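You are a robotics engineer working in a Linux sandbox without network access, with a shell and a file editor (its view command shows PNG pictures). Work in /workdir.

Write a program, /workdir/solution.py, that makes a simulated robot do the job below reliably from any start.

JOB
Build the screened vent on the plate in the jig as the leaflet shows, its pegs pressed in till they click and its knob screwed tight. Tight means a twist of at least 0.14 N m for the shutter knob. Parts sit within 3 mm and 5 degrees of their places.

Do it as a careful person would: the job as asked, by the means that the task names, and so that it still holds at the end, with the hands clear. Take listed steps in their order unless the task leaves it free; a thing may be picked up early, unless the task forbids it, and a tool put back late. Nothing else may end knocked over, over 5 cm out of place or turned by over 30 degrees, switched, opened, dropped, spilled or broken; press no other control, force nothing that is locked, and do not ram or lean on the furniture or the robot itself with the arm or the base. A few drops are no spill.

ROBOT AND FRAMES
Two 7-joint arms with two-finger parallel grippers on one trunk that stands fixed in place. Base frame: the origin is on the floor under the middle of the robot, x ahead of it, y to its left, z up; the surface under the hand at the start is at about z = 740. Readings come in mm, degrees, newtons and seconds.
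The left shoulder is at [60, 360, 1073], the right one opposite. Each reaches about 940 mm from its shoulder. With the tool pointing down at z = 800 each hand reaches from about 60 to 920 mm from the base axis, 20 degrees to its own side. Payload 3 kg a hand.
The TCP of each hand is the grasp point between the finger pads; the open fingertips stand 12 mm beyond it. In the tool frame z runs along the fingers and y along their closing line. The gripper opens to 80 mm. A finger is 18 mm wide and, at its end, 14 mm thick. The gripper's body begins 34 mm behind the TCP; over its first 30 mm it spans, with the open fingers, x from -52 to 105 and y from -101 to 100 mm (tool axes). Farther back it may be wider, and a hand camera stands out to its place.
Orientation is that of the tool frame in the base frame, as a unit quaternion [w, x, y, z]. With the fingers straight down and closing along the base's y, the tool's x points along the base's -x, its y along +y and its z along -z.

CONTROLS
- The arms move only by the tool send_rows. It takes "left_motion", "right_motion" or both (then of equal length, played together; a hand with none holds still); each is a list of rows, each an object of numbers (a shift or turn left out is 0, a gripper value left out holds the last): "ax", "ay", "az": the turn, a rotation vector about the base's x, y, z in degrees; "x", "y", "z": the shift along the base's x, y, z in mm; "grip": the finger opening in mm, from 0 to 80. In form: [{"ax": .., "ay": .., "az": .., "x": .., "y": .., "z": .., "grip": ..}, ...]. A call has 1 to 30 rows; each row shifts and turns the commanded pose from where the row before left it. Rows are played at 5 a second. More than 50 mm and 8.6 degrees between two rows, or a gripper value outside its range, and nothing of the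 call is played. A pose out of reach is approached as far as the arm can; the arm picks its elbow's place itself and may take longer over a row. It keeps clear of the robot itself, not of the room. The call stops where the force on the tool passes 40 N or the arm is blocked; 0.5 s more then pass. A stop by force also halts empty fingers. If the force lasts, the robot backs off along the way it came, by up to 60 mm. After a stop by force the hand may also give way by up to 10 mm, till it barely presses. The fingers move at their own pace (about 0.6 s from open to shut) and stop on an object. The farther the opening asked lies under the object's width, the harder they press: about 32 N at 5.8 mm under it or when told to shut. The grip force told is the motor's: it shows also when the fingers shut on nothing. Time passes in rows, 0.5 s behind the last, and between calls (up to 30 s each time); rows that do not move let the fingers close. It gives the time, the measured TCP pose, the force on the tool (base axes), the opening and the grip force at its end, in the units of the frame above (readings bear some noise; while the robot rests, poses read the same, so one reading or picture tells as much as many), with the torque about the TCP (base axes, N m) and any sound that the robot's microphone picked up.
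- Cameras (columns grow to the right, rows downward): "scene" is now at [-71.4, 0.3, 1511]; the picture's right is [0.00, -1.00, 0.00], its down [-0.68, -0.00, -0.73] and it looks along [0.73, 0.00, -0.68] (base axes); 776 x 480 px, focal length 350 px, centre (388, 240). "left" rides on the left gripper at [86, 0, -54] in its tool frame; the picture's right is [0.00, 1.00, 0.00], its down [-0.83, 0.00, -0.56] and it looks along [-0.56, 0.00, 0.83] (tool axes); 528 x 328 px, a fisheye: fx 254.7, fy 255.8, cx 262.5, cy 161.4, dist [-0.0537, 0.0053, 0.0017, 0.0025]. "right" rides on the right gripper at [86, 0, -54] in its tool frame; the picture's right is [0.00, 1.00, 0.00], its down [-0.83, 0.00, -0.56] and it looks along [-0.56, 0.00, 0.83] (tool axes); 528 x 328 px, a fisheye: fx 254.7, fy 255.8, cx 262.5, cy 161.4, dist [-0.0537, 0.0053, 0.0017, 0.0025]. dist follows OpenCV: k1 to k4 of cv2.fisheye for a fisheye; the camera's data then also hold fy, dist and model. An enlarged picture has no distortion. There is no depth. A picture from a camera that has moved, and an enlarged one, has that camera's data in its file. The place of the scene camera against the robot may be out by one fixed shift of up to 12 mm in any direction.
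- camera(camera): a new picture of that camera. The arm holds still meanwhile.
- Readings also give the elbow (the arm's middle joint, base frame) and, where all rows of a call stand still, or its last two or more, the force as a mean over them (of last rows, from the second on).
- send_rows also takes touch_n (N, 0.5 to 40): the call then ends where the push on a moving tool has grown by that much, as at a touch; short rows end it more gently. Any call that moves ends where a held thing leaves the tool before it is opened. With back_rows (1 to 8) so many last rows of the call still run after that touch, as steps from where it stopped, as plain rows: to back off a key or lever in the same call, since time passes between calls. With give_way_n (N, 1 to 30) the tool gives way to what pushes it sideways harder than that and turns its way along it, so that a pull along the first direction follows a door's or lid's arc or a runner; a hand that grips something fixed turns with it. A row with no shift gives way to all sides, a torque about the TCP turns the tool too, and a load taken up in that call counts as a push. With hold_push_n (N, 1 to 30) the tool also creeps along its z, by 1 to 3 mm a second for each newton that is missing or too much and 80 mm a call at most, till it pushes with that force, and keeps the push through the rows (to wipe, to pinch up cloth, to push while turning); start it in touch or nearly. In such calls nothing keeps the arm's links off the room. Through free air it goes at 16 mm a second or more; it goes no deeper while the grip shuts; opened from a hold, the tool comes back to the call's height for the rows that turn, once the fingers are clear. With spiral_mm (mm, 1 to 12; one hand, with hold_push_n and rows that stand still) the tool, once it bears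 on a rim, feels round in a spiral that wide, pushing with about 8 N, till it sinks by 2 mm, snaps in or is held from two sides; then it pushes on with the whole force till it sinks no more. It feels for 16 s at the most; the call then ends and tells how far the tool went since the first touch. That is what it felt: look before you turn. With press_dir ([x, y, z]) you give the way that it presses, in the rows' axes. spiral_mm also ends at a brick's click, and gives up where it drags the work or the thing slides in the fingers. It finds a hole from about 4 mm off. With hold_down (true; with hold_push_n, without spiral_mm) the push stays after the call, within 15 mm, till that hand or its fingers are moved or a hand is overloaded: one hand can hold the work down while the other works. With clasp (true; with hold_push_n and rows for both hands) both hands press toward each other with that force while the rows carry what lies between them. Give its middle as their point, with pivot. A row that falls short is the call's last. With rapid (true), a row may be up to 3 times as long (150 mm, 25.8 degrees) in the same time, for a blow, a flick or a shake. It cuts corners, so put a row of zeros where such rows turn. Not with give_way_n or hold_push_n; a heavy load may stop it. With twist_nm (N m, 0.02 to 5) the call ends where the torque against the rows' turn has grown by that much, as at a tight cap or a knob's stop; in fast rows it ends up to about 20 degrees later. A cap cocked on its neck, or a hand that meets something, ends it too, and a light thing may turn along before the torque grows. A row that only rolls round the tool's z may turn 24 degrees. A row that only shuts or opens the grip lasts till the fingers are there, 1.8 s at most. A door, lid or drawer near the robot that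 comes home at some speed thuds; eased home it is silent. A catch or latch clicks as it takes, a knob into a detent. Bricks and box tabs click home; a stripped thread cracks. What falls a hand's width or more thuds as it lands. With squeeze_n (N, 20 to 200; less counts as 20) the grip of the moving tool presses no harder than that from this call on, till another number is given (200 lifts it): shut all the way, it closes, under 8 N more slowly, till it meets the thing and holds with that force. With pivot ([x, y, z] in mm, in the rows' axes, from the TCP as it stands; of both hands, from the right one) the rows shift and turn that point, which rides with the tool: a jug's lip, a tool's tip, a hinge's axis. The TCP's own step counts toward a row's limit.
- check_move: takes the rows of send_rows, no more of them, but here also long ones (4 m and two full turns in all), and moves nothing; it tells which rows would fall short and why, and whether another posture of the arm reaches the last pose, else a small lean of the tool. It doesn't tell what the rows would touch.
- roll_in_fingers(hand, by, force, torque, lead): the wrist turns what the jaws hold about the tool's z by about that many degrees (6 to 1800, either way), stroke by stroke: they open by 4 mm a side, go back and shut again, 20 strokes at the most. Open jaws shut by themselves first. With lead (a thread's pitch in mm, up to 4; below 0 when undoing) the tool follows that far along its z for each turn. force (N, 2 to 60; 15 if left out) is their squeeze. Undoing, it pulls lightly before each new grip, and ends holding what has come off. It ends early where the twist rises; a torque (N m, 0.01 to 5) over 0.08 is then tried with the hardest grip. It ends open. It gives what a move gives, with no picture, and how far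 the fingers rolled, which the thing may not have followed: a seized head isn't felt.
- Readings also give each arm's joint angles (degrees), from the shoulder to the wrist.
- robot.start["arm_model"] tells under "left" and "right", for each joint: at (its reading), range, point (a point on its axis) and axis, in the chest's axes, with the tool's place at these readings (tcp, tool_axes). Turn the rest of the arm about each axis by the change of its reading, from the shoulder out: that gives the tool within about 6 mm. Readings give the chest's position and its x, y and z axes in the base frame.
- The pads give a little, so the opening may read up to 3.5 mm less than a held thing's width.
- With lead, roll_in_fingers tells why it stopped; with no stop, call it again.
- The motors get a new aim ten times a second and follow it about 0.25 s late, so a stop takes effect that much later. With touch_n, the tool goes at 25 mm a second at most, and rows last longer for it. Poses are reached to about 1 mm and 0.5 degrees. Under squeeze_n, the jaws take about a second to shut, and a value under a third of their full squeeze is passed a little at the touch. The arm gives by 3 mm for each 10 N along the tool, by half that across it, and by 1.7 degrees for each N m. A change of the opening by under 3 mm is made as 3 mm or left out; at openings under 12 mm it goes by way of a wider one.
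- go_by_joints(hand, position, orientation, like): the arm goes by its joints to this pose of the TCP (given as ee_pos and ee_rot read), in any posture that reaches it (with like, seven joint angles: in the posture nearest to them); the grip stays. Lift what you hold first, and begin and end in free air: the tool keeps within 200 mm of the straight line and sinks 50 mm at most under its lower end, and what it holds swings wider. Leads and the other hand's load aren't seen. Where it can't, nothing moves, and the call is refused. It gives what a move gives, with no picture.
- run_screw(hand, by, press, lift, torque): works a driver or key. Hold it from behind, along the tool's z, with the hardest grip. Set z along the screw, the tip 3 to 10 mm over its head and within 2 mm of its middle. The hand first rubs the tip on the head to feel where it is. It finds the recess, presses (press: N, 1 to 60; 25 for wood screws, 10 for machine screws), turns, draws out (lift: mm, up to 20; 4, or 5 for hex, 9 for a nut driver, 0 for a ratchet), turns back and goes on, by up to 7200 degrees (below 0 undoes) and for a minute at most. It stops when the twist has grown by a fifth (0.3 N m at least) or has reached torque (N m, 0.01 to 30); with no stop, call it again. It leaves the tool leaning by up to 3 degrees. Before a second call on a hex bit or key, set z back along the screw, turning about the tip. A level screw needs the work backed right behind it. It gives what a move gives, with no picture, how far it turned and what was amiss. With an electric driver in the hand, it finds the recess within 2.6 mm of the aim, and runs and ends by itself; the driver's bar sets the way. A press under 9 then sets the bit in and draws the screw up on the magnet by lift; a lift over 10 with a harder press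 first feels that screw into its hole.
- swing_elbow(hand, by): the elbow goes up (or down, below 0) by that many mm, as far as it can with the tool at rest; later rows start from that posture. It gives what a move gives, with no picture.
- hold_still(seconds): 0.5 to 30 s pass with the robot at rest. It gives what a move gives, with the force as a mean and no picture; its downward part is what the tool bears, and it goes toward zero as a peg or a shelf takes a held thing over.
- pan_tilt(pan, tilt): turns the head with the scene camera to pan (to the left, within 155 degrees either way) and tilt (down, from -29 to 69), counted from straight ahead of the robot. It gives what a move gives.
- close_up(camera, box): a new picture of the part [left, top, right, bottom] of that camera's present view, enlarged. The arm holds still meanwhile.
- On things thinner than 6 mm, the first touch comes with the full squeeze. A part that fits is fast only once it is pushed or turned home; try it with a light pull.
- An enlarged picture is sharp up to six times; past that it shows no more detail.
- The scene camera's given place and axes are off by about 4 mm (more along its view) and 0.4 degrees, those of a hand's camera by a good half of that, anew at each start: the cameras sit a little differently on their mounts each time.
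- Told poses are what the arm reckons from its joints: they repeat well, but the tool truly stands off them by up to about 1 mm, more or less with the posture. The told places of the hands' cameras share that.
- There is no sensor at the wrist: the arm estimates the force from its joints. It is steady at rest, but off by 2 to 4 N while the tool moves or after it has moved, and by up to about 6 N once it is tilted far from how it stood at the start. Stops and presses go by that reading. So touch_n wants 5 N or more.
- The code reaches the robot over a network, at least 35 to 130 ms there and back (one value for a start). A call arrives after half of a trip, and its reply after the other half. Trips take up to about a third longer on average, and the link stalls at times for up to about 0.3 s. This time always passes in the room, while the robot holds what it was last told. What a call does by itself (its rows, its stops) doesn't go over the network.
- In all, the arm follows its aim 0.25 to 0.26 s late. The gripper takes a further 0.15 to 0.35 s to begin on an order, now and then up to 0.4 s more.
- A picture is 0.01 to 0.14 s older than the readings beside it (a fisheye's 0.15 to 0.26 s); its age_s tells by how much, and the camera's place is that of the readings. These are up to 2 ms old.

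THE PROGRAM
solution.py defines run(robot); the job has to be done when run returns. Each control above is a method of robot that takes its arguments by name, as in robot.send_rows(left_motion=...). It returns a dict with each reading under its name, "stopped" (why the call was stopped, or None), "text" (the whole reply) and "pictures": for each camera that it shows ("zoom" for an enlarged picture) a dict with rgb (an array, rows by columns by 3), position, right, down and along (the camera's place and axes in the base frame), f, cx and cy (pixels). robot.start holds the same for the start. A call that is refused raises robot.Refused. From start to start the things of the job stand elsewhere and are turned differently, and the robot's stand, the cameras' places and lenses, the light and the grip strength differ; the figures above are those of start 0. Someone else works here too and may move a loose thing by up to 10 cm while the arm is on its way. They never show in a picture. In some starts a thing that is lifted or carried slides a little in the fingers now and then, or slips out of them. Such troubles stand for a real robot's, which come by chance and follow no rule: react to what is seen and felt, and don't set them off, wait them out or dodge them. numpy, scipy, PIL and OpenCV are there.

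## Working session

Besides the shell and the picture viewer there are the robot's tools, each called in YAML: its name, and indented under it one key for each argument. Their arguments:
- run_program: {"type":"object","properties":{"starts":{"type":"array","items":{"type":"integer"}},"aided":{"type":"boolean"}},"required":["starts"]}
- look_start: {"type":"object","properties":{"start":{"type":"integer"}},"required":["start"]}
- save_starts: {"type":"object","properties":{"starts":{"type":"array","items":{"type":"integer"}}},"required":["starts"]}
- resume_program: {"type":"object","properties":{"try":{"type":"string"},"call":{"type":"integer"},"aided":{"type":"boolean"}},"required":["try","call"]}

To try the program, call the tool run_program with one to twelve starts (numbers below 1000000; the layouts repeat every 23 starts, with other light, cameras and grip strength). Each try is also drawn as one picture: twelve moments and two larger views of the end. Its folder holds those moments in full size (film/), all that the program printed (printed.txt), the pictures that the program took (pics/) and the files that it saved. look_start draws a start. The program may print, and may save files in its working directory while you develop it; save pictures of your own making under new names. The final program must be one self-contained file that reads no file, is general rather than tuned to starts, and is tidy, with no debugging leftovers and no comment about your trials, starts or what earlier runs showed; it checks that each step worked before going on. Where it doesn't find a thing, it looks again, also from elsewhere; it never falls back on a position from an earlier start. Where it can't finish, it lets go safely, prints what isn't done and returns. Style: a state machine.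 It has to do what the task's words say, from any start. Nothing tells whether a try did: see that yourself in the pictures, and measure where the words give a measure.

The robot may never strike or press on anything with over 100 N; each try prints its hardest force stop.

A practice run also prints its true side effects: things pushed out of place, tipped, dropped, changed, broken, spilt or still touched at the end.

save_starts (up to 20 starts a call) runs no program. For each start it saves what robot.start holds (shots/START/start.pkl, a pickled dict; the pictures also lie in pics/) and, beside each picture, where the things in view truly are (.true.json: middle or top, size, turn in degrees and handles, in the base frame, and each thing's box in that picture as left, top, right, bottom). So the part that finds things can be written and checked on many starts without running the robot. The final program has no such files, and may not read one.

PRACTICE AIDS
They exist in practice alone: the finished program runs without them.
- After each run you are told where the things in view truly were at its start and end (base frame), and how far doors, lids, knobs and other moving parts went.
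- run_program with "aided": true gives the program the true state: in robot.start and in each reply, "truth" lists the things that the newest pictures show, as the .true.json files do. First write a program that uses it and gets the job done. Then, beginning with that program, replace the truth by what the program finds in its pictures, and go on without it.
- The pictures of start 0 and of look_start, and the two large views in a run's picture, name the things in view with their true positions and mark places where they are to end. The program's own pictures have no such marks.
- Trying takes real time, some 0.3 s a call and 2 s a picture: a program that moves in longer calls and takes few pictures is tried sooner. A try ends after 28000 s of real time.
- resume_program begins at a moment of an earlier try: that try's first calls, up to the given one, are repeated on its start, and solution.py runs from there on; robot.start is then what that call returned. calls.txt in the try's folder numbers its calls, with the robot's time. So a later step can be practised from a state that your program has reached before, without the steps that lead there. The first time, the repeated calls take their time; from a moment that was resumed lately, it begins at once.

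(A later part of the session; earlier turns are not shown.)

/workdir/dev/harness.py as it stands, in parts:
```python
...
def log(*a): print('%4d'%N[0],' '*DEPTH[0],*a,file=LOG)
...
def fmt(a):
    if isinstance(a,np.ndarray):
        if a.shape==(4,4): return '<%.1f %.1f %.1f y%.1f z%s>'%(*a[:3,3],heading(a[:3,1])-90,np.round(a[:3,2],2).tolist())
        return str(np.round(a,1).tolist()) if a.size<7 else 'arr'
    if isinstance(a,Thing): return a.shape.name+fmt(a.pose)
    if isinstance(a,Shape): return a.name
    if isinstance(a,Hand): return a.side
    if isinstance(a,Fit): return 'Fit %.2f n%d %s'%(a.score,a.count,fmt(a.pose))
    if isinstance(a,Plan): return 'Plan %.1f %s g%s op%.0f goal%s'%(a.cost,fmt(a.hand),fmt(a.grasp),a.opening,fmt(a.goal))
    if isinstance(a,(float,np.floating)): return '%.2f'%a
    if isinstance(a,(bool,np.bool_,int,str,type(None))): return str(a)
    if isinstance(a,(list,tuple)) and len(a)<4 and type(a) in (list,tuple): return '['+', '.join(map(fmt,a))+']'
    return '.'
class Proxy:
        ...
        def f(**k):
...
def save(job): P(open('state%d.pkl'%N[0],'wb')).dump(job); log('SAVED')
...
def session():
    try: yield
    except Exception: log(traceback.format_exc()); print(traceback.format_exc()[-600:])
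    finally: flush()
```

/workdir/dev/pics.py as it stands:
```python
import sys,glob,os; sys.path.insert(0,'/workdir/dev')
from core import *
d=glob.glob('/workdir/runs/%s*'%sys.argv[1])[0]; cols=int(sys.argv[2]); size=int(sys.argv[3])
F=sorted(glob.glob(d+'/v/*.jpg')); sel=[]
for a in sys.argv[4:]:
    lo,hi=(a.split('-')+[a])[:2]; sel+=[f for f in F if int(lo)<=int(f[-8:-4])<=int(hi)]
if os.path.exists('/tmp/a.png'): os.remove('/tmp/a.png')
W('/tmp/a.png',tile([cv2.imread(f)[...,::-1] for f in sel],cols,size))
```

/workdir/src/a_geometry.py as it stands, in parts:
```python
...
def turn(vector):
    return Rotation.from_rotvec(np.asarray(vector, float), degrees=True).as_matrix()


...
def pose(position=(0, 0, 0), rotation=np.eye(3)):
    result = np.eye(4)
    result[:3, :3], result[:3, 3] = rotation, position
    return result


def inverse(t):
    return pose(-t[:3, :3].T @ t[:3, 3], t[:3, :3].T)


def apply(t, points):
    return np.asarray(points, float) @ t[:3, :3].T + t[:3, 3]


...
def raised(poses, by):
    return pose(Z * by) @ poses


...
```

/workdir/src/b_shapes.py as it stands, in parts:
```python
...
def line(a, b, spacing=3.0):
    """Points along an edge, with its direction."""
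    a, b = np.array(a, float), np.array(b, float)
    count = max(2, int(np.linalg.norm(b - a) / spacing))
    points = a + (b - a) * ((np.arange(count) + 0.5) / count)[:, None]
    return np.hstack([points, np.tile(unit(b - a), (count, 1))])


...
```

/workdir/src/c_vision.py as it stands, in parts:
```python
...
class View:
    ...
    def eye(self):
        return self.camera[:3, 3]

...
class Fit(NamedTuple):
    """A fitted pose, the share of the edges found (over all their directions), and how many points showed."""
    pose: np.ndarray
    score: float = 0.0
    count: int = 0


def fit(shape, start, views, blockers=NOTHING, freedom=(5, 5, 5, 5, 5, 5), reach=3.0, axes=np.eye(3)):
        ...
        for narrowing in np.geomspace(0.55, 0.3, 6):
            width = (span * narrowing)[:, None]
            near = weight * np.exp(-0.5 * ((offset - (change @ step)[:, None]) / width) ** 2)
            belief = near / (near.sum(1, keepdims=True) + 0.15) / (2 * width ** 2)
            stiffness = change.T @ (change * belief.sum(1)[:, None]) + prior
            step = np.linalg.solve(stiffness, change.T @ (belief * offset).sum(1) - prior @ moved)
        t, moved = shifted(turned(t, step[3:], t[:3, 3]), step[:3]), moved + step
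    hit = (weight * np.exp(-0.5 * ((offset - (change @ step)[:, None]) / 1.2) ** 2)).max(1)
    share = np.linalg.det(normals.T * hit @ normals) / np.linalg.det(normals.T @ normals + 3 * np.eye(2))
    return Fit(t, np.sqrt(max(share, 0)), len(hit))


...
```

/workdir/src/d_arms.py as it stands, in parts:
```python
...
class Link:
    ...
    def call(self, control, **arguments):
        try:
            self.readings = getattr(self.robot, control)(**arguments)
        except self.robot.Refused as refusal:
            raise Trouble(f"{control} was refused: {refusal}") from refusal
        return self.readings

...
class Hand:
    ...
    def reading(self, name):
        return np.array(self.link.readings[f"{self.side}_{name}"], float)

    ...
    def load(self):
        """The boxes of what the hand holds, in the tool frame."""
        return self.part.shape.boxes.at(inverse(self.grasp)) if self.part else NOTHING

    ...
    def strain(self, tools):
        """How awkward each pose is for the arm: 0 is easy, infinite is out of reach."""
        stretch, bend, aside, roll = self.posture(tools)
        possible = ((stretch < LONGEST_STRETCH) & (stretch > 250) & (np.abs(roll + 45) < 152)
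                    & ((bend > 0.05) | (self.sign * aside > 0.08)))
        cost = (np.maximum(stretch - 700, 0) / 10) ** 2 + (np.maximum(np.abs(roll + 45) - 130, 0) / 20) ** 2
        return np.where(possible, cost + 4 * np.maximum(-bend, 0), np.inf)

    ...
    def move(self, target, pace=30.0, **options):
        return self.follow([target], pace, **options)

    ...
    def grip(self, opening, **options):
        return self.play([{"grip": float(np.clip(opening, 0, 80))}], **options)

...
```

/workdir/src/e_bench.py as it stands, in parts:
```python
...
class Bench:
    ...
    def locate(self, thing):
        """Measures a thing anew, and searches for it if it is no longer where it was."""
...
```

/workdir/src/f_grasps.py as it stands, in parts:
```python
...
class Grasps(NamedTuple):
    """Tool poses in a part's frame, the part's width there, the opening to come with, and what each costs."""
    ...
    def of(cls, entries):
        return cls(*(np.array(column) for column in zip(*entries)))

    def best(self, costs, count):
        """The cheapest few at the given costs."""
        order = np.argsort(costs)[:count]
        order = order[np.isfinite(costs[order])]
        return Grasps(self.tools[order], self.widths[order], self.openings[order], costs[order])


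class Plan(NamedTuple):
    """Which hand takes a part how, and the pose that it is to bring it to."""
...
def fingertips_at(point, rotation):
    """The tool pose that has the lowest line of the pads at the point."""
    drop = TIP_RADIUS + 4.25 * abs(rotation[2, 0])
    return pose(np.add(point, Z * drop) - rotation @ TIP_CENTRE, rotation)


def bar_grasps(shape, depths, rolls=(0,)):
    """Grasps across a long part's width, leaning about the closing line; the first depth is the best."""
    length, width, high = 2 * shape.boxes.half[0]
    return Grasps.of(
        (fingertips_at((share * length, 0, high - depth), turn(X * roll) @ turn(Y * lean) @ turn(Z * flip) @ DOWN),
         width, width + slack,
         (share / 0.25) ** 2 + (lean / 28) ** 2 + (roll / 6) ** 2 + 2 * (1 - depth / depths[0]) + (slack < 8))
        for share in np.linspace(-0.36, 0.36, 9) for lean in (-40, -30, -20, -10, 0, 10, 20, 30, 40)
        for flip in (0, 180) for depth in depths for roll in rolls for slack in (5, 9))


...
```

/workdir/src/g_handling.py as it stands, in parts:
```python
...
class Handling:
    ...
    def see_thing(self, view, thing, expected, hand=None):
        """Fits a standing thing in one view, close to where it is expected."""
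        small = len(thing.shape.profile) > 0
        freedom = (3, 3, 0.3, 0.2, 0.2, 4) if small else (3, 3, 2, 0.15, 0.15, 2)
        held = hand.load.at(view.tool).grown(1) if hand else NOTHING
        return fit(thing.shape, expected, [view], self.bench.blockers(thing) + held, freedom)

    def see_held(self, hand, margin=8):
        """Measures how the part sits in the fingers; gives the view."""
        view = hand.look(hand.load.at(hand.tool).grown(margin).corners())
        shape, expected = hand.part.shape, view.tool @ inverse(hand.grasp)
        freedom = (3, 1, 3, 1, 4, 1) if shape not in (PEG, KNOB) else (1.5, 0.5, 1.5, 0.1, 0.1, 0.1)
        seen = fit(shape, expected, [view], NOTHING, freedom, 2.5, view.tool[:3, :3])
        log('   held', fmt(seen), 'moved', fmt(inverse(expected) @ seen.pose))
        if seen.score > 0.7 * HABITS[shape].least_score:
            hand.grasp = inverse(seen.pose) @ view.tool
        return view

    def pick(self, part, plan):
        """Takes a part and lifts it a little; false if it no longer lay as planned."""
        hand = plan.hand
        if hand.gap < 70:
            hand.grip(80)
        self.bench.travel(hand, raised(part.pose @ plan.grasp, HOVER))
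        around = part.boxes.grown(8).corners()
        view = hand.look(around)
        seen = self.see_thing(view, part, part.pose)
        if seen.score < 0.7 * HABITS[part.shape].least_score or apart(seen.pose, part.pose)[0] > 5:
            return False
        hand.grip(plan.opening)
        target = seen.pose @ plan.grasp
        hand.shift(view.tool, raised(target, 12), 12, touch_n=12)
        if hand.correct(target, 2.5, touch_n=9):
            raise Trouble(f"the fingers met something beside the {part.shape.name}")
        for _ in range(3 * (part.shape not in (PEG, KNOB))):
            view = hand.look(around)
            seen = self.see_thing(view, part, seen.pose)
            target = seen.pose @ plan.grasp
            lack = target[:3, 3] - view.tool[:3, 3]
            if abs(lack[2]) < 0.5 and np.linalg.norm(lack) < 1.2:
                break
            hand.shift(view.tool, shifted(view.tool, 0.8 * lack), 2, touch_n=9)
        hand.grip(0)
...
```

resume_program:
  try: "014_start0"
  call: 119
  aided: true

```text
start 0: the program ran to its end; ended at 294 s after 49 calls; force stops 0; side effects: none; picture: runs/016_start0/film.png
truly, at the start (base frame, mm): insect screen middle [810.0, 188.0, 756.0], turned 0.0 degrees; slotted shutter middle [726.0, 310.0, 759.0], turned 122.0 degrees; rebated guide middle [778.0, -210.0, 749.0], turned -4.0 degrees; rebated guide middle [844.0, -379.0, 749.0], turned 128.0 degrees; headed peg middle [572.0, -110.0, 747.0], turned -136.0 degrees; headed peg middle [591.0, -180.0, 747.0], turned -86.0 degrees; headed peg middle [593.0, 170.0, 747.0], turned -179.0 degrees; headed peg middle [700.0, -29.0, 747.0], turned -73.0 degrees; shutter knob middle [657.0, -303.0, 758.0], turned -9.0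 degrees; vent plate middle [810.0, -30.0, 760.0], turned -90.0 degrees
truly, at the end (base frame, mm): insect screen middle [810.0, -30.0, 765.0], turned -90.0 degrees; slotted shutter middle [811.0, -32.0, 779.0], turned -90.0 degrees; rebated guide middle [778.0, -210.0, 749.0], turned -4.0 degrees; rebated guide middle [844.0, -378.0, 749.0], turned 127.0 degrees; headed peg middle [572.0, -110.0, 747.0], turned -136.0 degrees; headed peg middle [591.0, -180.0, 747.0], turned -86.0 degrees; headed peg middle [593.0, 170.0, 747.0], turned -179.0 degrees; headed peg middle [700.0, -29.0, 747.0], turned -73.0 degrees; shutter knob middle [657.0, -303.0, 758.0], turned -9.0 degrees; vent plate middle [810.0, -30.0, 760.0], turned -90.0 degrees; leaflet middle [1054.0, -42.0, 873.0], turned -90.0 degrees
g
    plan = self.handling.fetch(part, grasps, [(self.jig.pose @ t, cost) for t, cost in goals])
  File "/workdir/dev/harness.py", line 44, in g
    try: r=f(*a,**k)
           ~^^^^^^^^
  File "/workdir/src/g_handling.py", line 160, in fetch
    elif self.pick(part, direct):
         ~~~~~~~~~^^^^^^^^^^^^^^
  File "/workdir/dev/harness.py", line 44, in g
    try: r=f(*a,**k)
           ~^^^^^^^^
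  File "/workdir/src/g_handling.py", line 121, in pick
    raise Trouble(stopped)
core.Trouble: stopped in row 6 (right hand): the held thing left the tool; the commanded pose is now the measured one
```

```bash
cd /workdir && cat runs/016_start0/log.txt | cut -c1-230
```

```text
 119  locate screen<809.8 -31.8 762.5 y-270.0 z[0.0, 0.0, 1.0]>
 119   measure screen<809.8 -31.8 762.5 y-270.0 z[0.0, 0.0, 1.0]>
 121     = recognise Fit 0.84 n275 <809.2 -30.2 762.6 y89.7 z[-0.01, -0.03, 1.0]> 
 123    =  True 
 123  REL <-0.5 1.6 -6.4 y89.4 z[-0.0, -0.0, 1.0]>
 123  fetch shutter<726.2 309.7 747.6 y-237.9 z[-0.14, -0.01, 0.99]> [[<809.8 -31.8 768.0 y-270.0 z[0.0, 0.0, 1.0]>, 0], [<809.8 -31.8 768.0 y-90.0 z[0.0, 0.0, 1.0]>, 0]]
 123   locate shutter<726.2 309.7 747.6 y-237.9 z[-0.14, -0.01, 0.99]>
 123    measure shutter<726.2 309.7 747.6 y-237.9 z[-0.14, -0.01, 0.99]>
 127      = recognise Fit 0.66 n338 <726.3 309.7 747.6 y-238.4 z[-0.08, 0.01, 1.0]> 
 129     =  True 
 129    = plan_direct Plan 3.7 left g<-49.4 0.0 15.7 y-180.0 z[0.5, 0.0, -0.87]> op63 goal<809.8 -31.8 768.0 y-90.0 z[0.0, 0.0, 1.0]> 
 129   pick shutter<726.2 309.9 747.5 y-237.8 z[-0.14, -0.01, 0.99]> Plan 3.7 left g<-49.4 0.0 15.7 y-180.0 z[0.5, 0.0, -0.87]> op63 goal<809.8 -31.8 768.0 y-90.0 z[0.0, 0.0, 1.0]>
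 131     = see_thing Fit 0.65 n266 <727.0 309.3 747.5 y-237.9 z[-0.14, -0.02, 0.99]> 
 133      > send_rows left 6 {'touch_n': 12} [751.9, 267.5, 778.3] F [0.8, -0.2, 1.5] T [-0.02, 0.31, 0.17] gap 62.7 
 134      > send_rows left 8 {'touch_n': 9} [749.9, 266.7, 766.8] F [0.4, 0.3, 0.7] T [-0.04, 0.3, 0.17] gap 62.7 
 135     = see_thing Fit 0.63 n186 <727.2 309.7 747.5 y-237.9 z[-0.14, -0.01, 0.99]> 
 136      > send_rows left 4 {'touch_n': 9} [751.1, 266.5, 765.9] F [0.1, 0.0, 0.1] T [-0.02, 0.27, 0.15] gap 62.7 
 137     = see_thing Fit 0.67 n182 <727.0 309.7 747.2 y-237.9 z[-0.14, -0.01, 0.99]> 
 140       held Fit 0.63 n167 <726.6 309.7 772.4 y-237.8 z[-0.13, -0.0, 0.99]> moved <0.5 0.2 0.5 y0.2 z[0.01, -0.01, 1.0]>
 140    =  True 
 140   =  Plan 3.7 left g<-49.4 0.0 15.7 y-180.0 z[0.5, 0.0, -0.87]> op63 goal<809.8 -31.8 768.0 y-90.0 z[0.0, 0.0, 1.0]> 
 141  line_up left jig<809.8 -31.8 768.0 y0.0 z[0.0, 0.0, 1.0]> <0.0 0.0 4.0 y-90.0 z[0.0, 0.0, 1.0]> 0.70 4
 142      held Fit 0.66 n186 <810.4 -31.0 795.1 y-90.4 z[-0.01, -0.0, 1.0]> moved <-0.1 0.1 -0.1 y-0.0 z[0.0, -0.01, 1.0]>
 142    = see_thing Fit 0.73 n172 <808.8 -30.2 767.6 y-0.3 z[-0.0, 0.0, 1.0]> 
 142      lack [ -1.49   0.84 -23.53] [ 1.86  0.94 24.24]
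 143     > send_rows left 9 {'touch_n': 10} [809.2, 19.5, 786.6] F [-1.2, 0.7, -2.1] T [-0.29, -0.17, 0.04] gap 53.2 
 144      held Fit 0.68 n184 <808.8 -30.4 771.4 y-89.9 z[-0.0, -0.01, 1.0]> moved <-0.1 -0.0 -0.1 y-0.0 z[0.0, -0.0, 1.0]>
 144    = see_thing Fit 0.19 n93 <809.2 -31.8 767.7 y-0.3 z[-0.0, 0.0, 1.0]> 
 144      lack [ 0.44 -1.34  0.32] [0.98 1.59 0.99]
 145     > send_rows left 4 {'touch_n': 10} [809.2, 18.4, 786.9] F [-1.2, 1.0, -1.8] T [-0.28, -0.26, 0.08] gap 53.2 
 146      held Fit 0.74 n185 <808.3 -31.6 771.8 y-90.4 z[-0.0, 0.0, 1.0]> moved <0.1 -0.0 0.1 y0.0 z[-0.0, 0.0, 1.0]>
 146    = see_thing Fit 0.17 n95 <809.1 -31.8 767.7 y-0.3 z[-0.0, 0.0, 1.0]> 
 146      lack [ 0.84 -0.21 -0.17] [1.05 0.28 0.44]
 147     > send_rows left 4 {'touch_n': 10} [810.3, 18.8, 786.5] F [-2.8, 1.3, -2.2] T [-0.3, -0.35, 0.14] gap 53.2 
 148      held Fit 0.72 n184 <809.4 -31.5 771.8 y-90.5 z[-0.0, 0.0, 1.0]> moved <0.0 0.0 0.0 y-0.0 z[0.0, -0.0, 1.0]>
 148    = see_thing Fit 0.17 n89 <809.3 -31.8 767.8 y-0.3 z[-0.0, 0.0, 1.0]> 
 148      lack [-0.08 -0.29  0.05] [0.32 0.36 0.34]
 149    > send_rows left 9 {'touch_n': 6} [811.3, 18.1, 783.6] F [-2.9, 0.8, 2.4] T [-0.2, -0.44, 0.08] gap 53.2 
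 149  let_go left 63.00
 151  locate shutter<810.8 -31.9 769.1 y-90.4 z[-0.01, 0.0, 1.0]>
 151   measure shutter<810.8 -31.9 769.1 y-90.4 z[-0.01, 0.0, 1.0]>
 154     = recognise Fit 0.73 n286 <810.6 -32.3 767.1 y-90.3 z[0.0, 0.0, 1.0]> 
 156    =  True 
 156  REL <0.9 -0.5 -1.9 y-90.3 z[-0.0, -0.0, 1.0]>
 156  SAVED
 156  fetch guide<843.3 -379.4 740.0 y-232.1 z[0.0, 0.0, 1.0]> [[<848.9 -31.8 768.0 y-90.0 z[0.0, 0.0, 1.0]>, 0], [<848.9 -31.8 769.3 y-90.0 z[-0.07, -0.0, 1.0]>, 2.00], [<848.9 -31.8 770.5 y-90.0 z[-0.14, -0.0, 0.99]>, 4.80]]
 156   locate guide<843.3 -379.4 740.0 y-232.1 z[0.0, 0.0, 1.0]>
 156    measure guide<843.3 -379.4 740.0 y-232.1 z[0.0, 0.0, 1.0]>
 158      = recognise Fit 0.63 n303 <843.4 -379.8 738.4 y-232.2 z[0.0, 0.0, 1.0]> 
 160     =  True 
 160    = plan_direct Plan 6.3 right g<82.7 0.0 25.2 y0.0 z[-0.5, 0.0, -0.87]> op45 goal<848.9 -31.8 769.3 y-90.0 z[-0.07, -0.0, 1.0]> 
 160   pick guide<843.2 -379.7 740.0 y-232.2 z[0.0, 0.0, 1.0]> Plan 6.3 right g<82.7 0.0 25.2 y0.0 z[-0.5, 0.0, -0.87]> op45 goal<848.9 -31.8 769.3 y-90.0 z[-0.07, -0.0, 1.0]>
 162     = see_thing Fit 0.70 n151 <842.9 -377.7 736.9 y-232.3 z[-0.0, -0.0, 1.0]> 
 164      > send_rows right 7 {'touch_n': 12} [792.6, -313.1, 774.3] F [0.4, 0.2, 1.4] T [0.03, 0.01, 0.12] gap 45.0 
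 165      > send_rows right 8 {'touch_n': 9} [793.3, -311.8, 761.8] F [-2.3, -0.1, 0.3] T [0.1, -0.35, 0.23] gap 45.0 
 166     = see_thing Fit 0.69 n83 <842.9 -376.8 736.9 y-232.2 z[0.0, -0.0, 1.0]> 
 168      > send_rows right 7 {} [793.3, -311.9, 783.4] F [-1.4, 0.1, 2.0] T [0.12, -0.26, -0.08] gap 0.0 stopped in row 6 (right hand): the held thing left the tool; the commanded pose is now the measured one
 168  Traceback (most recent call last):
  File "/workdir/dev/harness.py", line 81, in session
    try: yield
         ^^^^^
  File "solution.py", line 5, in run
    j=load('014_start0',119,Proxy(robot)); s=j.bench.all(SCREEN)[0]; s.pose=j.jig.pose@pose((0,0,-5.5),turn(Z*90)); j.report(s); j.shutter(); save(j); j.guide(1); save(j); j.guide(-1); save(j)
                                                                                                                                                       ~~~~~~~^^^
  File "/workdir/src/h_job.py", line 63, in guide
    plan, goal = self.bring(part, bar_grasps(GUIDE, (5.5,)), goals)
                 ~~~~~~~~~~^^^^^^^^^^^^^^^^^^^^^^^^^^^^^^^^^^^^^^^^
  File "/workdir/src/h_job.py", line 32, in bring
    plan = self.handling.fetch(part, grasps, [(self.jig.pose @ t, cost) for t, cost in goals])
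  File "/workdir/dev/harness.py", line 44, in g
    try: r=f(*a,**k)
           ~^^^^^^^^
  File "/workdir/src/g_handling.py", line 160, in fetch
    elif self.pick(part, direct):
         ~~~~~~~~~^^^^^^^^^^^^^^
  File "/workdir/dev/harness.py", line 44, in g
    try: r=f(*a,**k)
           ~^^^^^^^^
  File "/workdir/src/g_handling.py", line 121, in pick
    raise Trouble(stopped)
core.Trouble: stopped in row 6 (right hand): the held thing left the tool; the commanded pose is now the measured one
```

```bash
cd /workdir && python3 dev/pics.py 016 4 440 131 135 140 142 144 156 162 166; python3 - <<'E'
import pickle
d=pickle.load(open('/workdir/runs/016_start0/v/0166.pkl','rb'))
for t in d['truth']: print(t)
E
```

```text
{'name': 'insect screen', 'centre': [810.0, -30.0, 765.0], 'size': [150.0, 46.0, 5.0], 'yaw': -90.0, 'tilt': 0, 'foot_top_z': [762.0, 767.0]}
{'name': 'slotted shutter', 'centre': [811.0, -32.0, 779.0], 'size': [170.0, 54.0, 22.0], 'yaw': -90.0, 'tilt': 0, 'foot_top_z': [768.0, 790.0]}
{'name': 'rebated guide', 'centre': [778.0, -210.0, 749.0], 'size': [220.0, 36.0, 18.0], 'yaw': -4.0, 'tilt': 0, 'foot_top_z': [740.0, 758.0]}
{'name': 'rebated guide', 'centre': [844.0, -379.0, 749.0], 'size': [220.0, 36.0, 18.0], 'yaw': 128.0, 'tilt': 0, 'foot_top_z': [740.0, 758.0]}
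{'name': 'headed peg', 'centre': [572.0, -110.0, 747.0], 'size': [16.0, 16.0, 42.0], 'yaw': -136.0, 'tilt': 82, 'foot_top_z': [734.0, 759.0]}
{'name': 'headed peg', 'centre': [591.0, -180.0, 747.0], 'size': [16.0, 16.0, 42.0], 'yaw': -86.0, 'tilt': 82, 'foot_top_z': [734.0, 759.0]}
{'name': 'headed peg', 'centre': [593.0, 170.0, 747.0], 'size': [16.0, 16.0, 42.0], 'yaw': -179.0, 'tilt': 82, 'foot_top_z': [734.0, 759.0]}
{'name': 'headed peg', 'centre': [700.0, -29.0, 747.0], 'size': [16.0, 16.0, 42.0], 'yaw': -73.0, 'tilt': 82, 'foot_top_z': [734.0, 759.0]}
{'name': 'shutter knob', 'centre': [657.0, -303.0, 758.0], 'size': [31.0, 31.0, 37.0], 'yaw': -9.0, 'tilt': 0, 'foot_top_z': [740.0, 777.0]}
{'name': 'vent plate', 'centre': [810.0, -30.0, 760.0], 'size': [220.0, 115.0, 16.0], 'yaw': -90.0, 'tilt': 0, 'foot_top_z': [752.0, 768.0]}
{'name': 'leaflet', 'centre': [1054.0, -42.0, 873.0], 'size': [420.0, 193.0, 265.0], 'yaw': -90.0, 'tilt': 0, 'foot_top_z': [740.0, 1005.0]}
```

View /tmp/a.png

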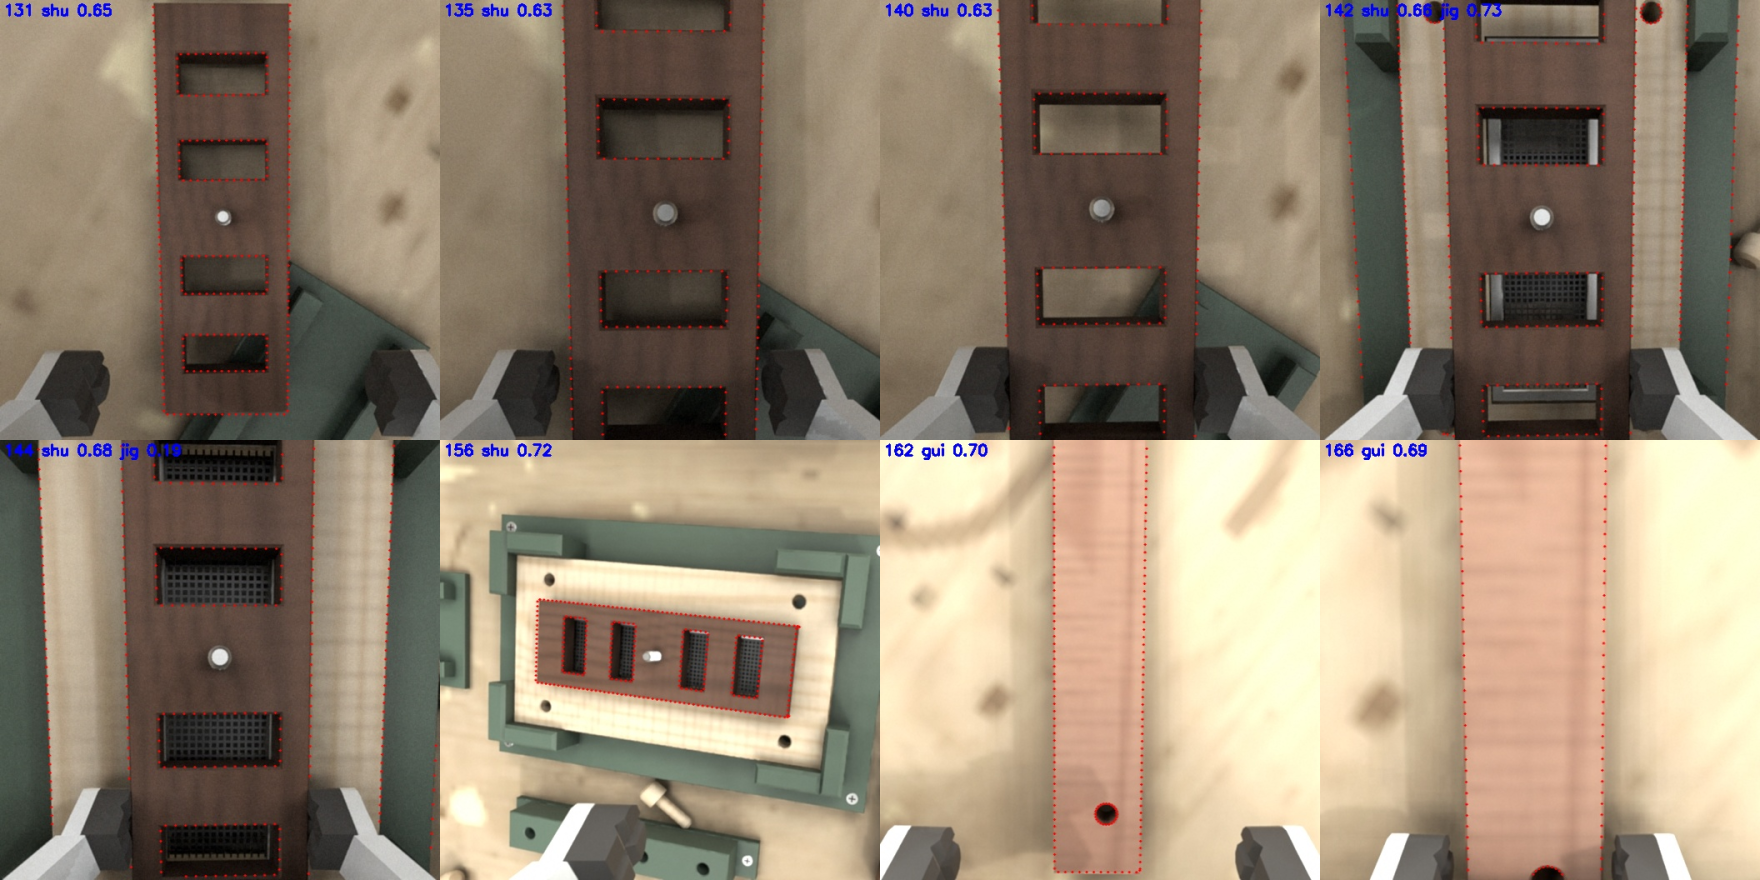

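```bash
cd /workdir && python3 - <<'E'
def sub(f,a,b,n=1):
    s=open(f).read(); assert s.count(a)>=1,(f,a); open(f,'w').write(s.replace(a,b) if n==0 else s.replace(a,b,n))
sub('src/g_handling.py',"(3, 3, 2, 0.15, 0.15, 2)","(3, 3, 2 if thing.shape is not GUIDE else 0.02, 0.05, 0.05, 2)")
E
cat >> dev/harness.py <<'E'
def truth(name,near=None):
    L=[t for t in TRUTH[0] or [] if name in t['name']]
    if not L: return None
    t=min(L,key=lambda t:np.linalg.norm(np.array(t['centre'])-near)) if near is not None else L[0]
    return '%s yaw%s tilt%s %s'%(t['centre'],t['yaw'],t['tilt'],t['foot_top_z'])
core.truth=truth
E
cat > solution.py <<'E'
import sys; sys.path.insert(0,'/workdir/dev')
from harness import *
def run(robot):
  with session():
    j=load('016_start0',156,Proxy(robot)); b=j.bench; H=j.handling; part=b.all(GUIDE)[1]; hand=b.hands[1]
    for off,lean,depth in ((0,0,5.5),(-25,-30,5.5),(-45,-30,5.5),(-45,-20,6.5),(-65,-30,5.5),(-83,-30,5.5),(-65,-30,12)):
        b.locate(part)
        g=fingertips_at((off,0,18-depth),turn(Y*lean)@turn(Z*180)@DOWN)
        log('TEST',off,lean,depth,hand.strain(part.pose@g))
        try:
            H.pick(part,Plan(0,hand,g,36,45,part.pose))
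            log('T1',truth('guide',part.middle),hand.gap,hand.reading('finger_force'))
            hand.move(raised(hand.aim,10),10); b.link.call('hold_still',seconds=10); H.see_held(hand); b.link.call('hold_still',seconds=.5)
            log('T2',truth('guide',part.middle),hand.gap)
            hand.move(raised(hand.aim,-35),5)
        except Trouble as e: log('TROUBLE',e)
        hand.part=None; hand.grip(50); hand.move(raised(hand.aim,45),12)
E
```

```text
(no output)
```

resume_program:
  try: "016_start0"
  call: 156
  aided: true

```text
start 0: the program ran to its end; ended at 520 s after 147 calls; force stops 0; side effects: none; picture: runs/017_start0/film.png
truly, at the start (base frame, mm): insect screen middle [810.0, 188.0, 756.0], turned 0.0 degrees; slotted shutter middle [726.0, 310.0, 759.0], turned 122.0 degrees; rebated guide middle [778.0, -210.0, 749.0], turned -4.0 degrees; rebated guide middle [844.0, -379.0, 749.0], turned 128.0 degrees; headed peg middle [572.0, -110.0, 747.0], turned -136.0 degrees; headed peg middle [591.0, -180.0, 747.0], turned -86.0 degrees; headed peg middle [593.0, 170.0, 747.0], turned -179.0 degrees; headed peg middle [700.0, -29.0, 747.0], turned -73.0 degrees; shutter knob middle [657.0, -303.0, 758.0], turned -9.0 degrees; vent plate middle [810.0, -30.0, 760.0], turned -90.0 degrees
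truly, at the end (base frame, mm): insect screen middle [810.0, -30.0, 765.0], turned -90.0 degrees; slotted shutter middle [811.0, -32.0, 779.0], turned -90.0 degrees; rebated guide middle [774.0, -215.0, 749.0], turned -3.0 degrees; rebated guide middle [844.0, -379.0, 749.0], turned 128.0 degrees; headed peg middle [572.0, -110.0, 747.0], turned -136.0 degrees; headed peg middle [591.0, -180.0, 747.0], turned -86.0 degrees; headed peg middle [593.0, 170.0, 747.0], turned -179.0 degrees; headed peg middle [700.0, -29.0, 747.0], turned -73.0 degrees; shutter knob middle [657.0, -303.0, 758.0], turned -9.0 degrees; vent plate middle [810.0, -30.0, 760.0], turned -90.0 degrees; leaflet middle [1054.0, -42.0, 873.0], turned -90.0 degrees
```

```bash
cd /workdir && grep -E "TEST|T1|T2|TROUB|held|Error" runs/017_start0/log.txt | cut -c1-200
```

```text
 160  TEST 0 0 5.5 [0.]
 169      held Fit 0.66 n87 <776.5 -212.0 763.9 y-4.4 z[0.01, 0.04, 1.0]> moved <-0.6 -0.6 -0.5 y0.2 z[0.01, 0.04, 1.0]>
 169  T1 [777.0, -212.0, 774.0] yaw-4.0 tilt0 [764.0, 783.0] 34.9 32.2
 172     held Fit 0.73 n87 <776.3 -212.0 773.9 y-4.3 z[0.01, 0.06, 1.0]> moved <0.0 -0.2 -0.1 y0.0 z[-0.0, 0.02, 1.0]>
 173  T2 [777.0, -211.0, 783.0] yaw-4.0 tilt0 [774.0, 792.0] 34.9
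 181  TEST -25 -30 5.5 [0.08631762]
 190      held Fit 0.41 n84 <776.4 -212.0 763.1 y-4.4 z[0.01, 0.0, 1.0]> moved <0.8 0.0 -1.6 y0.2 z[0.01, 0.0, 1.0]>
 190  T1 [777.0, -212.0, 774.0] yaw-4.0 tilt0 [765.0, 783.0] 35.1 31.8
 193     held Fit 0.05 n83 <776.4 -211.8 773.2 y-4.5 z[0.01, 0.0, 1.0]> moved <0.0 -0.0 -0.2 y-0.1 z[-0.0, -0.0, 1.0]>
 194  T2 [777.0, -212.0, 784.0] yaw-4.0 tilt0 [775.0, 793.0] 35.1
 202  TEST -45 -30 5.5 [0.1922767]
 211      held Fit 0.04 n74 <775.8 -212.8 763.1 y-4.1 z[0.01, 0.0, 1.0]> moved <-0.0 0.1 -1.8 y0.3 z[0.01, 0.0, 1.0]>
 211  T1 [777.0, -213.0, 774.0] yaw-4.0 tilt0 [765.0, 783.0] 35.1 31.9
 214     held Fit 0.04 n74 <775.4 -212.2 772.5 y-4.1 z[0.01, 0.0, 1.0]> moved <-0.0 0.0 -1.7 y0.2 z[0.0, 0.0, 1.0]>
 215  T2 [776.0, -212.0, 783.0] yaw-4.0 tilt0 [774.0, 792.0] 35.1
 223  TEST -45 -20 6.5 [0.]
 232      held Fit 0.17 n59 <775.9 -212.9 763.1 y-3.7 z[0.01, 0.0, 1.0]> moved <-0.1 0.4 -1.7 y0.9 z[0.01, 0.0, 1.0]>
 232  T1 [777.0, -213.0, 774.0] yaw-4.0 tilt0 [765.0, 783.0] 35.2 32.1
 235     held Fit 0.18 n59 <775.7 -213.7 772.9 y-3.9 z[-0.0, 0.0, 1.0]> moved <-0.0 0.4 -1.8 y0.7 z[-0.0, 0.0, 1.0]>
 236  T2 [777.0, -214.0, 783.0] yaw-4.0 tilt0 [774.0, 793.0] 35.2
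 244  TEST -65 -30 5.5 [0.35808667]
 257     > send_rows right 7 {} [707.7, -209.3, 790.0] F [-0.6, 0.0, 0.2] T [0.02, 0.03, -0.12] gap 0.0 stopped in row 7 (right hand): the held thing left the tool; the commanded pose is now the measu
 257  TROUBLE stopped in row 7 (right hand): the held thing left the tool; the commanded pose is now the measured one
 264  TEST -83 -30 5.5 [0.49744552]
 273      held Fit 0.53 n83 <774.0 -213.8 762.5 y-3.5 z[0.0, 0.02, 1.0]> moved <-0.4 -0.2 -1.7 y0.1 z[-0.0, 0.01, 1.0]>
 273  T1 [775.0, -214.0, 774.0] yaw-4.0 tilt0 [765.0, 783.0] 35.3 32.0
 276     held Fit 0.56 n83 <773.4 -214.2 772.7 y-3.5 z[-0.0, 0.03, 1.0]> moved <0.2 -0.3 0.3 y-0.0 z[-0.0, 0.01, 1.0]>
 277  T2 [775.0, -214.0, 784.0] yaw-4.0 tilt0 [774.0, 793.0] 35.3
 285  TEST -65 -30 12 [0.41799229]
 296      held Fit 0.05 n62 <774.5 -214.1 763.3 y-3.4 z[0.0, 0.0, 1.0]> moved <-0.0 0.0 -0.6 y0.2 z[-0.0, 0.0, 1.0]>
 296  T1 [775.0, -214.0, 774.0] yaw-3.0 tilt0 [765.0, 784.0] 35.4 31.8
 299     held Fit 0.03 n64 <774.9 -214.2 774.3 y-3.7 z[0.03, 0.0, 1.0]> moved <0.0 0.1 0.1 y-0.1 z[0.02, 0.0, 1.0]>
 300  T2 [775.0, -214.0, 785.0] yaw-3.0 tilt0 [775.0, 794.0] 35.4
```

```bash
cd /workdir && awk '$1>=244 && $1<=273' runs/017_start0/log.txt | grep -v -E "locate|measure|True" | cut -c1-200; sed -n '250,258p' runs/017_start0/calls.txt | cut -c1-300; python3 dev/pics.py 017 4 400 169 190 211 232 250 273 296 276
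```

```text
 244  TEST -65 -30 5.5 [0.35808667]
 244  pick guide<775.7 -213.9 740.0 y-3.8 z[0.0, 0.0, 1.0]> Plan 0.0 right g<-68.5 0.0 25.2 y-180.0 z[0.5, 0.0, -0.87]> op45 goal<775.7 -213.9 740.0 y-3.8 z[0.0, 0.0, 1.0]>
 246    = see_thing Fit 0.59 n144 <776.0 -214.1 740.0 y-3.9 z[-0.0, 0.0, 1.0]> 
 248     > send_rows right 6 {'touch_n': 12} [707.4, -210.2, 776.8] F [-1.9, 0.1, 0.4] T [-0.12, -0.26, 0.2] gap 45.0 
 249     > send_rows right 8 {'touch_n': 9} [707.7, -209.4, 765.7] F [-1.5, -0.2, 0.1] T [0.08, -0.24, 0.24] gap 45.0 
 250    = see_thing Fit 0.04 n80 <776.0 -212.9 740.0 y-3.8 z[-0.0, 0.0, 1.0]> 
 251     > send_rows right 4 {'touch_n': 9} [707.7, -209.4, 765.8] F [-1.5, -0.3, 0.2] T [0.08, -0.24, 0.25] gap 45.0 
 252    = see_thing Fit 0.04 n80 <776.0 -212.9 740.0 y-3.8 z[0.0, -0.0, 1.0]> 
 253     > send_rows right 4 {'touch_n': 9} [707.2, -208.5, 764.6] F [-1.8, 0.0, -0.2] T [0.03, -0.22, 0.18] gap 45.0 
 254    = see_thing Fit 0.04 n80 <776.1 -212.9 740.0 y-3.8 z[0.0, -0.0, 1.0]> 
 255     > send_rows right 4 {'touch_n': 9} [707.2, -208.5, 764.6] F [-1.8, 0.0, -0.3] T [0.03, -0.23, 0.18] gap 45.0 
 262     = recognise Fit 0.66 n298 <774.3 -214.8 738.0 y-3.6 z[0.0, -0.0, 1.0]> 
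 264  TEST -83 -30 5.5 [0.49744552]
 264  pick guide<774.0 -214.7 740.0 y-3.6 z[0.0, 0.0, 1.0]> Plan 0.0 right g<-86.5 0.0 25.2 y-180.0 z[0.5, 0.0, -0.87]> op45 goal<774.0 -214.7 740.0 y-3.6 z[0.0, 0.0, 1.0]>
 266    = see_thing Fit 0.62 n145 <774.3 -214.0 740.0 y-3.7 z[-0.0, 0.0, 1.0]> 
 268     > send_rows right 6 {'touch_n': 12} [688.7, -208.5, 776.7] F [-1.4, 0.0, -0.3] T [0.11, -0.17, 0.08] gap 45.0 
 269     > send_rows right 8 {'touch_n': 9} [688.0, -208.6, 764.9] F [-2.1, 0.9, 0.9] T [-0.16, -0.08, -0.1] gap 45.0 
 270    = see_thing Fit 0.60 n87 <774.2 -213.0 740.0 y-3.6 z[-0.0, 0.0, 1.0]> 
 273      held Fit 0.53 n83 <774.0 -213.8 762.5 y-3.5 z[0.0, 0.02, 1.0]> moved <-0.4 -0.2 -1.7 y0.1 z[-0.0, 0.01, 1.0]>
 273  T1 [775.0, -214.0, 774.0] yaw-4.0 tilt0 [765.0, 783.0] 35.3 32.0
250 435.2 s close_up
251 436.6 s send_rows
252 436.7 s close_up
253 438.1 s send_rows
254 438.2 s close_up
255 439.6 s send_rows
256 441.5 s send_rows
257 443.2 s send_rows
258 444.6 s send_rows
```

View /tmp/a.png

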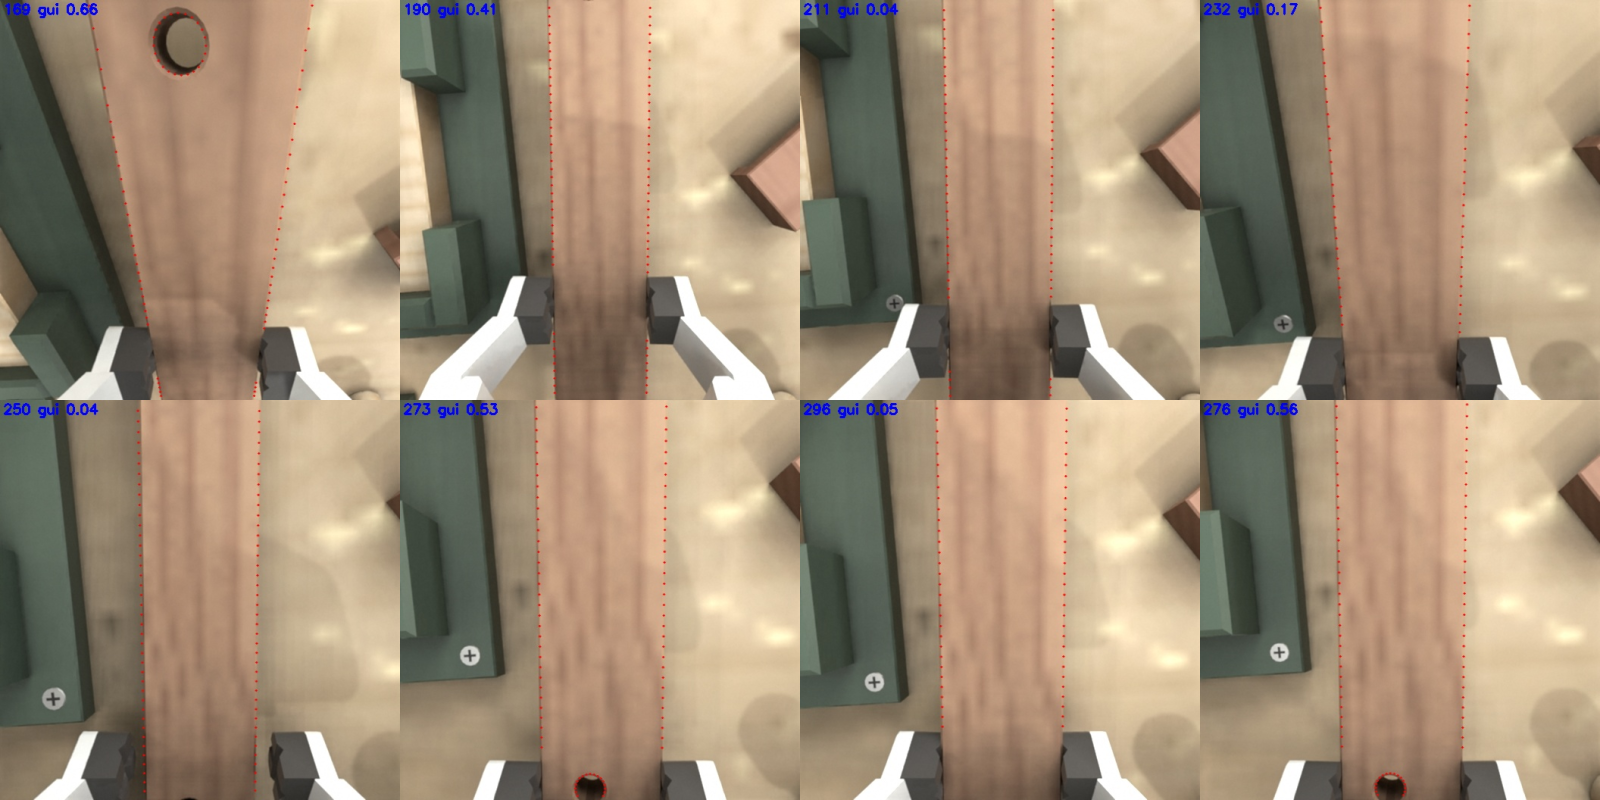

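```bash
cd /workdir && python3 - <<'E'
def sub(f,a,b,n=1):
    s=open(f).read(); assert s.count(a)>=1,(f,a); open(f,'w').write(s.replace(a,b) if n==0 else s.replace(a,b,n))
sub('src/c_vision.py','''    """A fitted pose, the share of the edges found (over all their directions), and how many points showed."""
    pose: np.ndarray
    score: float = 0.0
    count: int = 0''','''    """A fitted pose and how much of the edges was found: in the mean over their directions, and over their points."""
    pose: np.ndarray
    score: float = 0.0
    share: float = 0.0''')
sub('src/c_vision.py','''    share = np.linalg.det(normals.T * hit @ normals) / np.linalg.det(normals.T @ normals + 3 * np.eye(2))
    return Fit(t, np.sqrt(max(share, 0)), len(hit))''','''    spread = np.linalg.det(normals.T * hit @ normals) / np.linalg.det(normals.T @ normals + 3 * np.eye(2))
    return Fit(t, np.sqrt(max(spread, 0)), hit.sum() / (len(hit) + 3))''')
sub('dev/harness.py',"'Fit %.2f n%d %s'%(a.score,a.count,","'Fit %.2f/%.2f %s'%(a.score,a.share,")
sub('src/g_handling.py',"if seen.score > 0.7 * HABITS[shape].least_score:","if seen.share > 0.7 * HABITS[shape].least_score:")
sub('src/g_handling.py',"if seen.score < 0.7 * HABITS[part.shape].least_score or","if seen.share < 0.8 * HABITS[part.shape].least_score or")
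sub('src/g_handling.py',"3 * (part.shape not in (PEG, KNOB))","3 * (part.shape is SCREEN)")
sub('src/g_handling.py','''        freedom = (3, 1, 3, 1, 4, 1) if shape not in (PEG, KNOB) else (1.5, 0.5, 1.5, 0.1, 0.1, 0.1)''','''        freedom = (3, 1, 3, 1, 4, 1) if shape not in (PEG, KNOB) else (1.5, 0.5, 1.5, 0.1, 0.1, 0.1)''')
sub('src/f_grasps.py','''    return Grasps.of(
        (fingertips_at((share * length, 0, high - depth), turn(X * roll) @ turn(Y * lean) @ turn(Z * flip) @ DOWN),
         width, width + slack,
         (share / 0.25) ** 2 + (lean / 28) ** 2 + (roll / 6) ** 2 + 2 * (1 - depth / depths[0]) + (slack < 8))
        for share in np.linspace(-0.36, 0.36, 9) for lean in (-40, -30, -20, -10, 0, 10, 20, 30, 40)
        for flip in (0, 180) for depth in depths for roll in rolls for slack in (5, 9))
''','''    entries = []
    for share, lean, flip, depth, roll in itertools.product(
            np.linspace(-0.36, 0.36, 9), range(-40, 41, 10), (0, 180), depths, rolls):
        tool = fingertips_at((share * length, 0, high - depth), turn(X * roll) @ turn(Y * lean) @ turn(Z * flip) @ DOWN)
        marks = apply(inverse(tool @ CAMERA_MOUNT), [(side * (length / 2 - 25), 0, high) for side in SIDES])
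        blind = not any(abs(down) < 0.68 * ahead for _, down, ahead in marks) or (tool @ CAMERA_MOUNT)[2, 3] < 55
        cost = (share / 0.25) ** 2 + (lean / 28) ** 2 + (roll / 6) ** 2 + 2 * (1 - depth / depths[0]) + 1.5 * blind
        entries += [(tool, width, width + slack, cost + (slack < 8)) for slack in (5, 9)]
    return Grasps.of(entries)
''')
sub('src/f_grasps.py','''    """Grasps across a long part's width, leaning about the closing line; the first depth is the best."""''','''    """Grasps across a long part's width, leaning about the closing line.

    The first depth is the best, and so are grasps from which the hand's camera looks down on an end of the part.
    """''')
E
cat > solution.py <<'E'
import sys; sys.path.insert(0,'/workdir/dev')
from harness import *
def again(j,f,*a):
    for k in range(3):
        try: return f(*a)
        except Trouble as e:
            log('TROUBLE',e)
            for h in j.bench.hands:
                if h.part and h.gap>5: raise
                if h.part:
                    p=h.part; h.part=None; h.move(raised(h.aim,40),12); h.grip(80)
def run(robot):
  with session():
    j=load('016_start0',156,Proxy(robot)); again(j,j.guide,1); save(j); again(j,j.guide,-1); save(j)
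E
```

```text
(no output)
```

resume_program:
  try: "016_start0"
  call: 156
  aided: true

```text
start 0: the program ran to its end; ended at 373 s after 59 calls; force stops 0; side effects: none; picture: runs/018_start0/film.png
truly, at the start (base frame, mm): insect screen middle [810.0, 188.0, 756.0], turned 0.0 degrees; slotted shutter middle [726.0, 310.0, 759.0], turned 122.0 degrees; rebated guide middle [778.0, -210.0, 749.0], turned -4.0 degrees; rebated guide middle [844.0, -379.0, 749.0], turned 128.0 degrees; headed peg middle [572.0, -110.0, 747.0], turned -136.0 degrees; headed peg middle [591.0, -180.0, 747.0], turned -86.0 degrees; headed peg middle [593.0, 170.0, 747.0], turned -179.0 degrees; headed peg middle [700.0, -29.0, 747.0], turned -73.0 degrees; shutter knob middle [657.0, -303.0, 758.0], turned -9.0 degrees; vent plate middle [810.0, -30.0, 760.0], turned -90.0 degrees
truly, at the end (base frame, mm): insect screen middle [810.0, -30.0, 765.0], turned -90.0 degrees; slotted shutter middle [809.0, -32.0, 779.0], turned -90.0 degrees; rebated guide middle [771.0, -30.0, 781.0], turned 90.0 degrees; rebated guide middle [849.0, -30.0, 777.0], turned -91.0 degrees; headed peg middle [572.0, -110.0, 747.0], turned -136.0 degrees; headed peg middle [591.0, -180.0, 747.0], turned -86.0 degrees; headed peg middle [593.0, 170.0, 747.0], turned -179.0 degrees; headed peg middle [700.0, -29.0, 747.0], turned -73.0 degrees; shutter knob middle [657.0, -303.0, 758.0], turned -9.0 degrees; vent plate middle [810.0, -30.0, 760.0], turned -90.0 degrees; leaflet middle [1054.0, -42.0, 873.0], turned -90.0 degrees
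```

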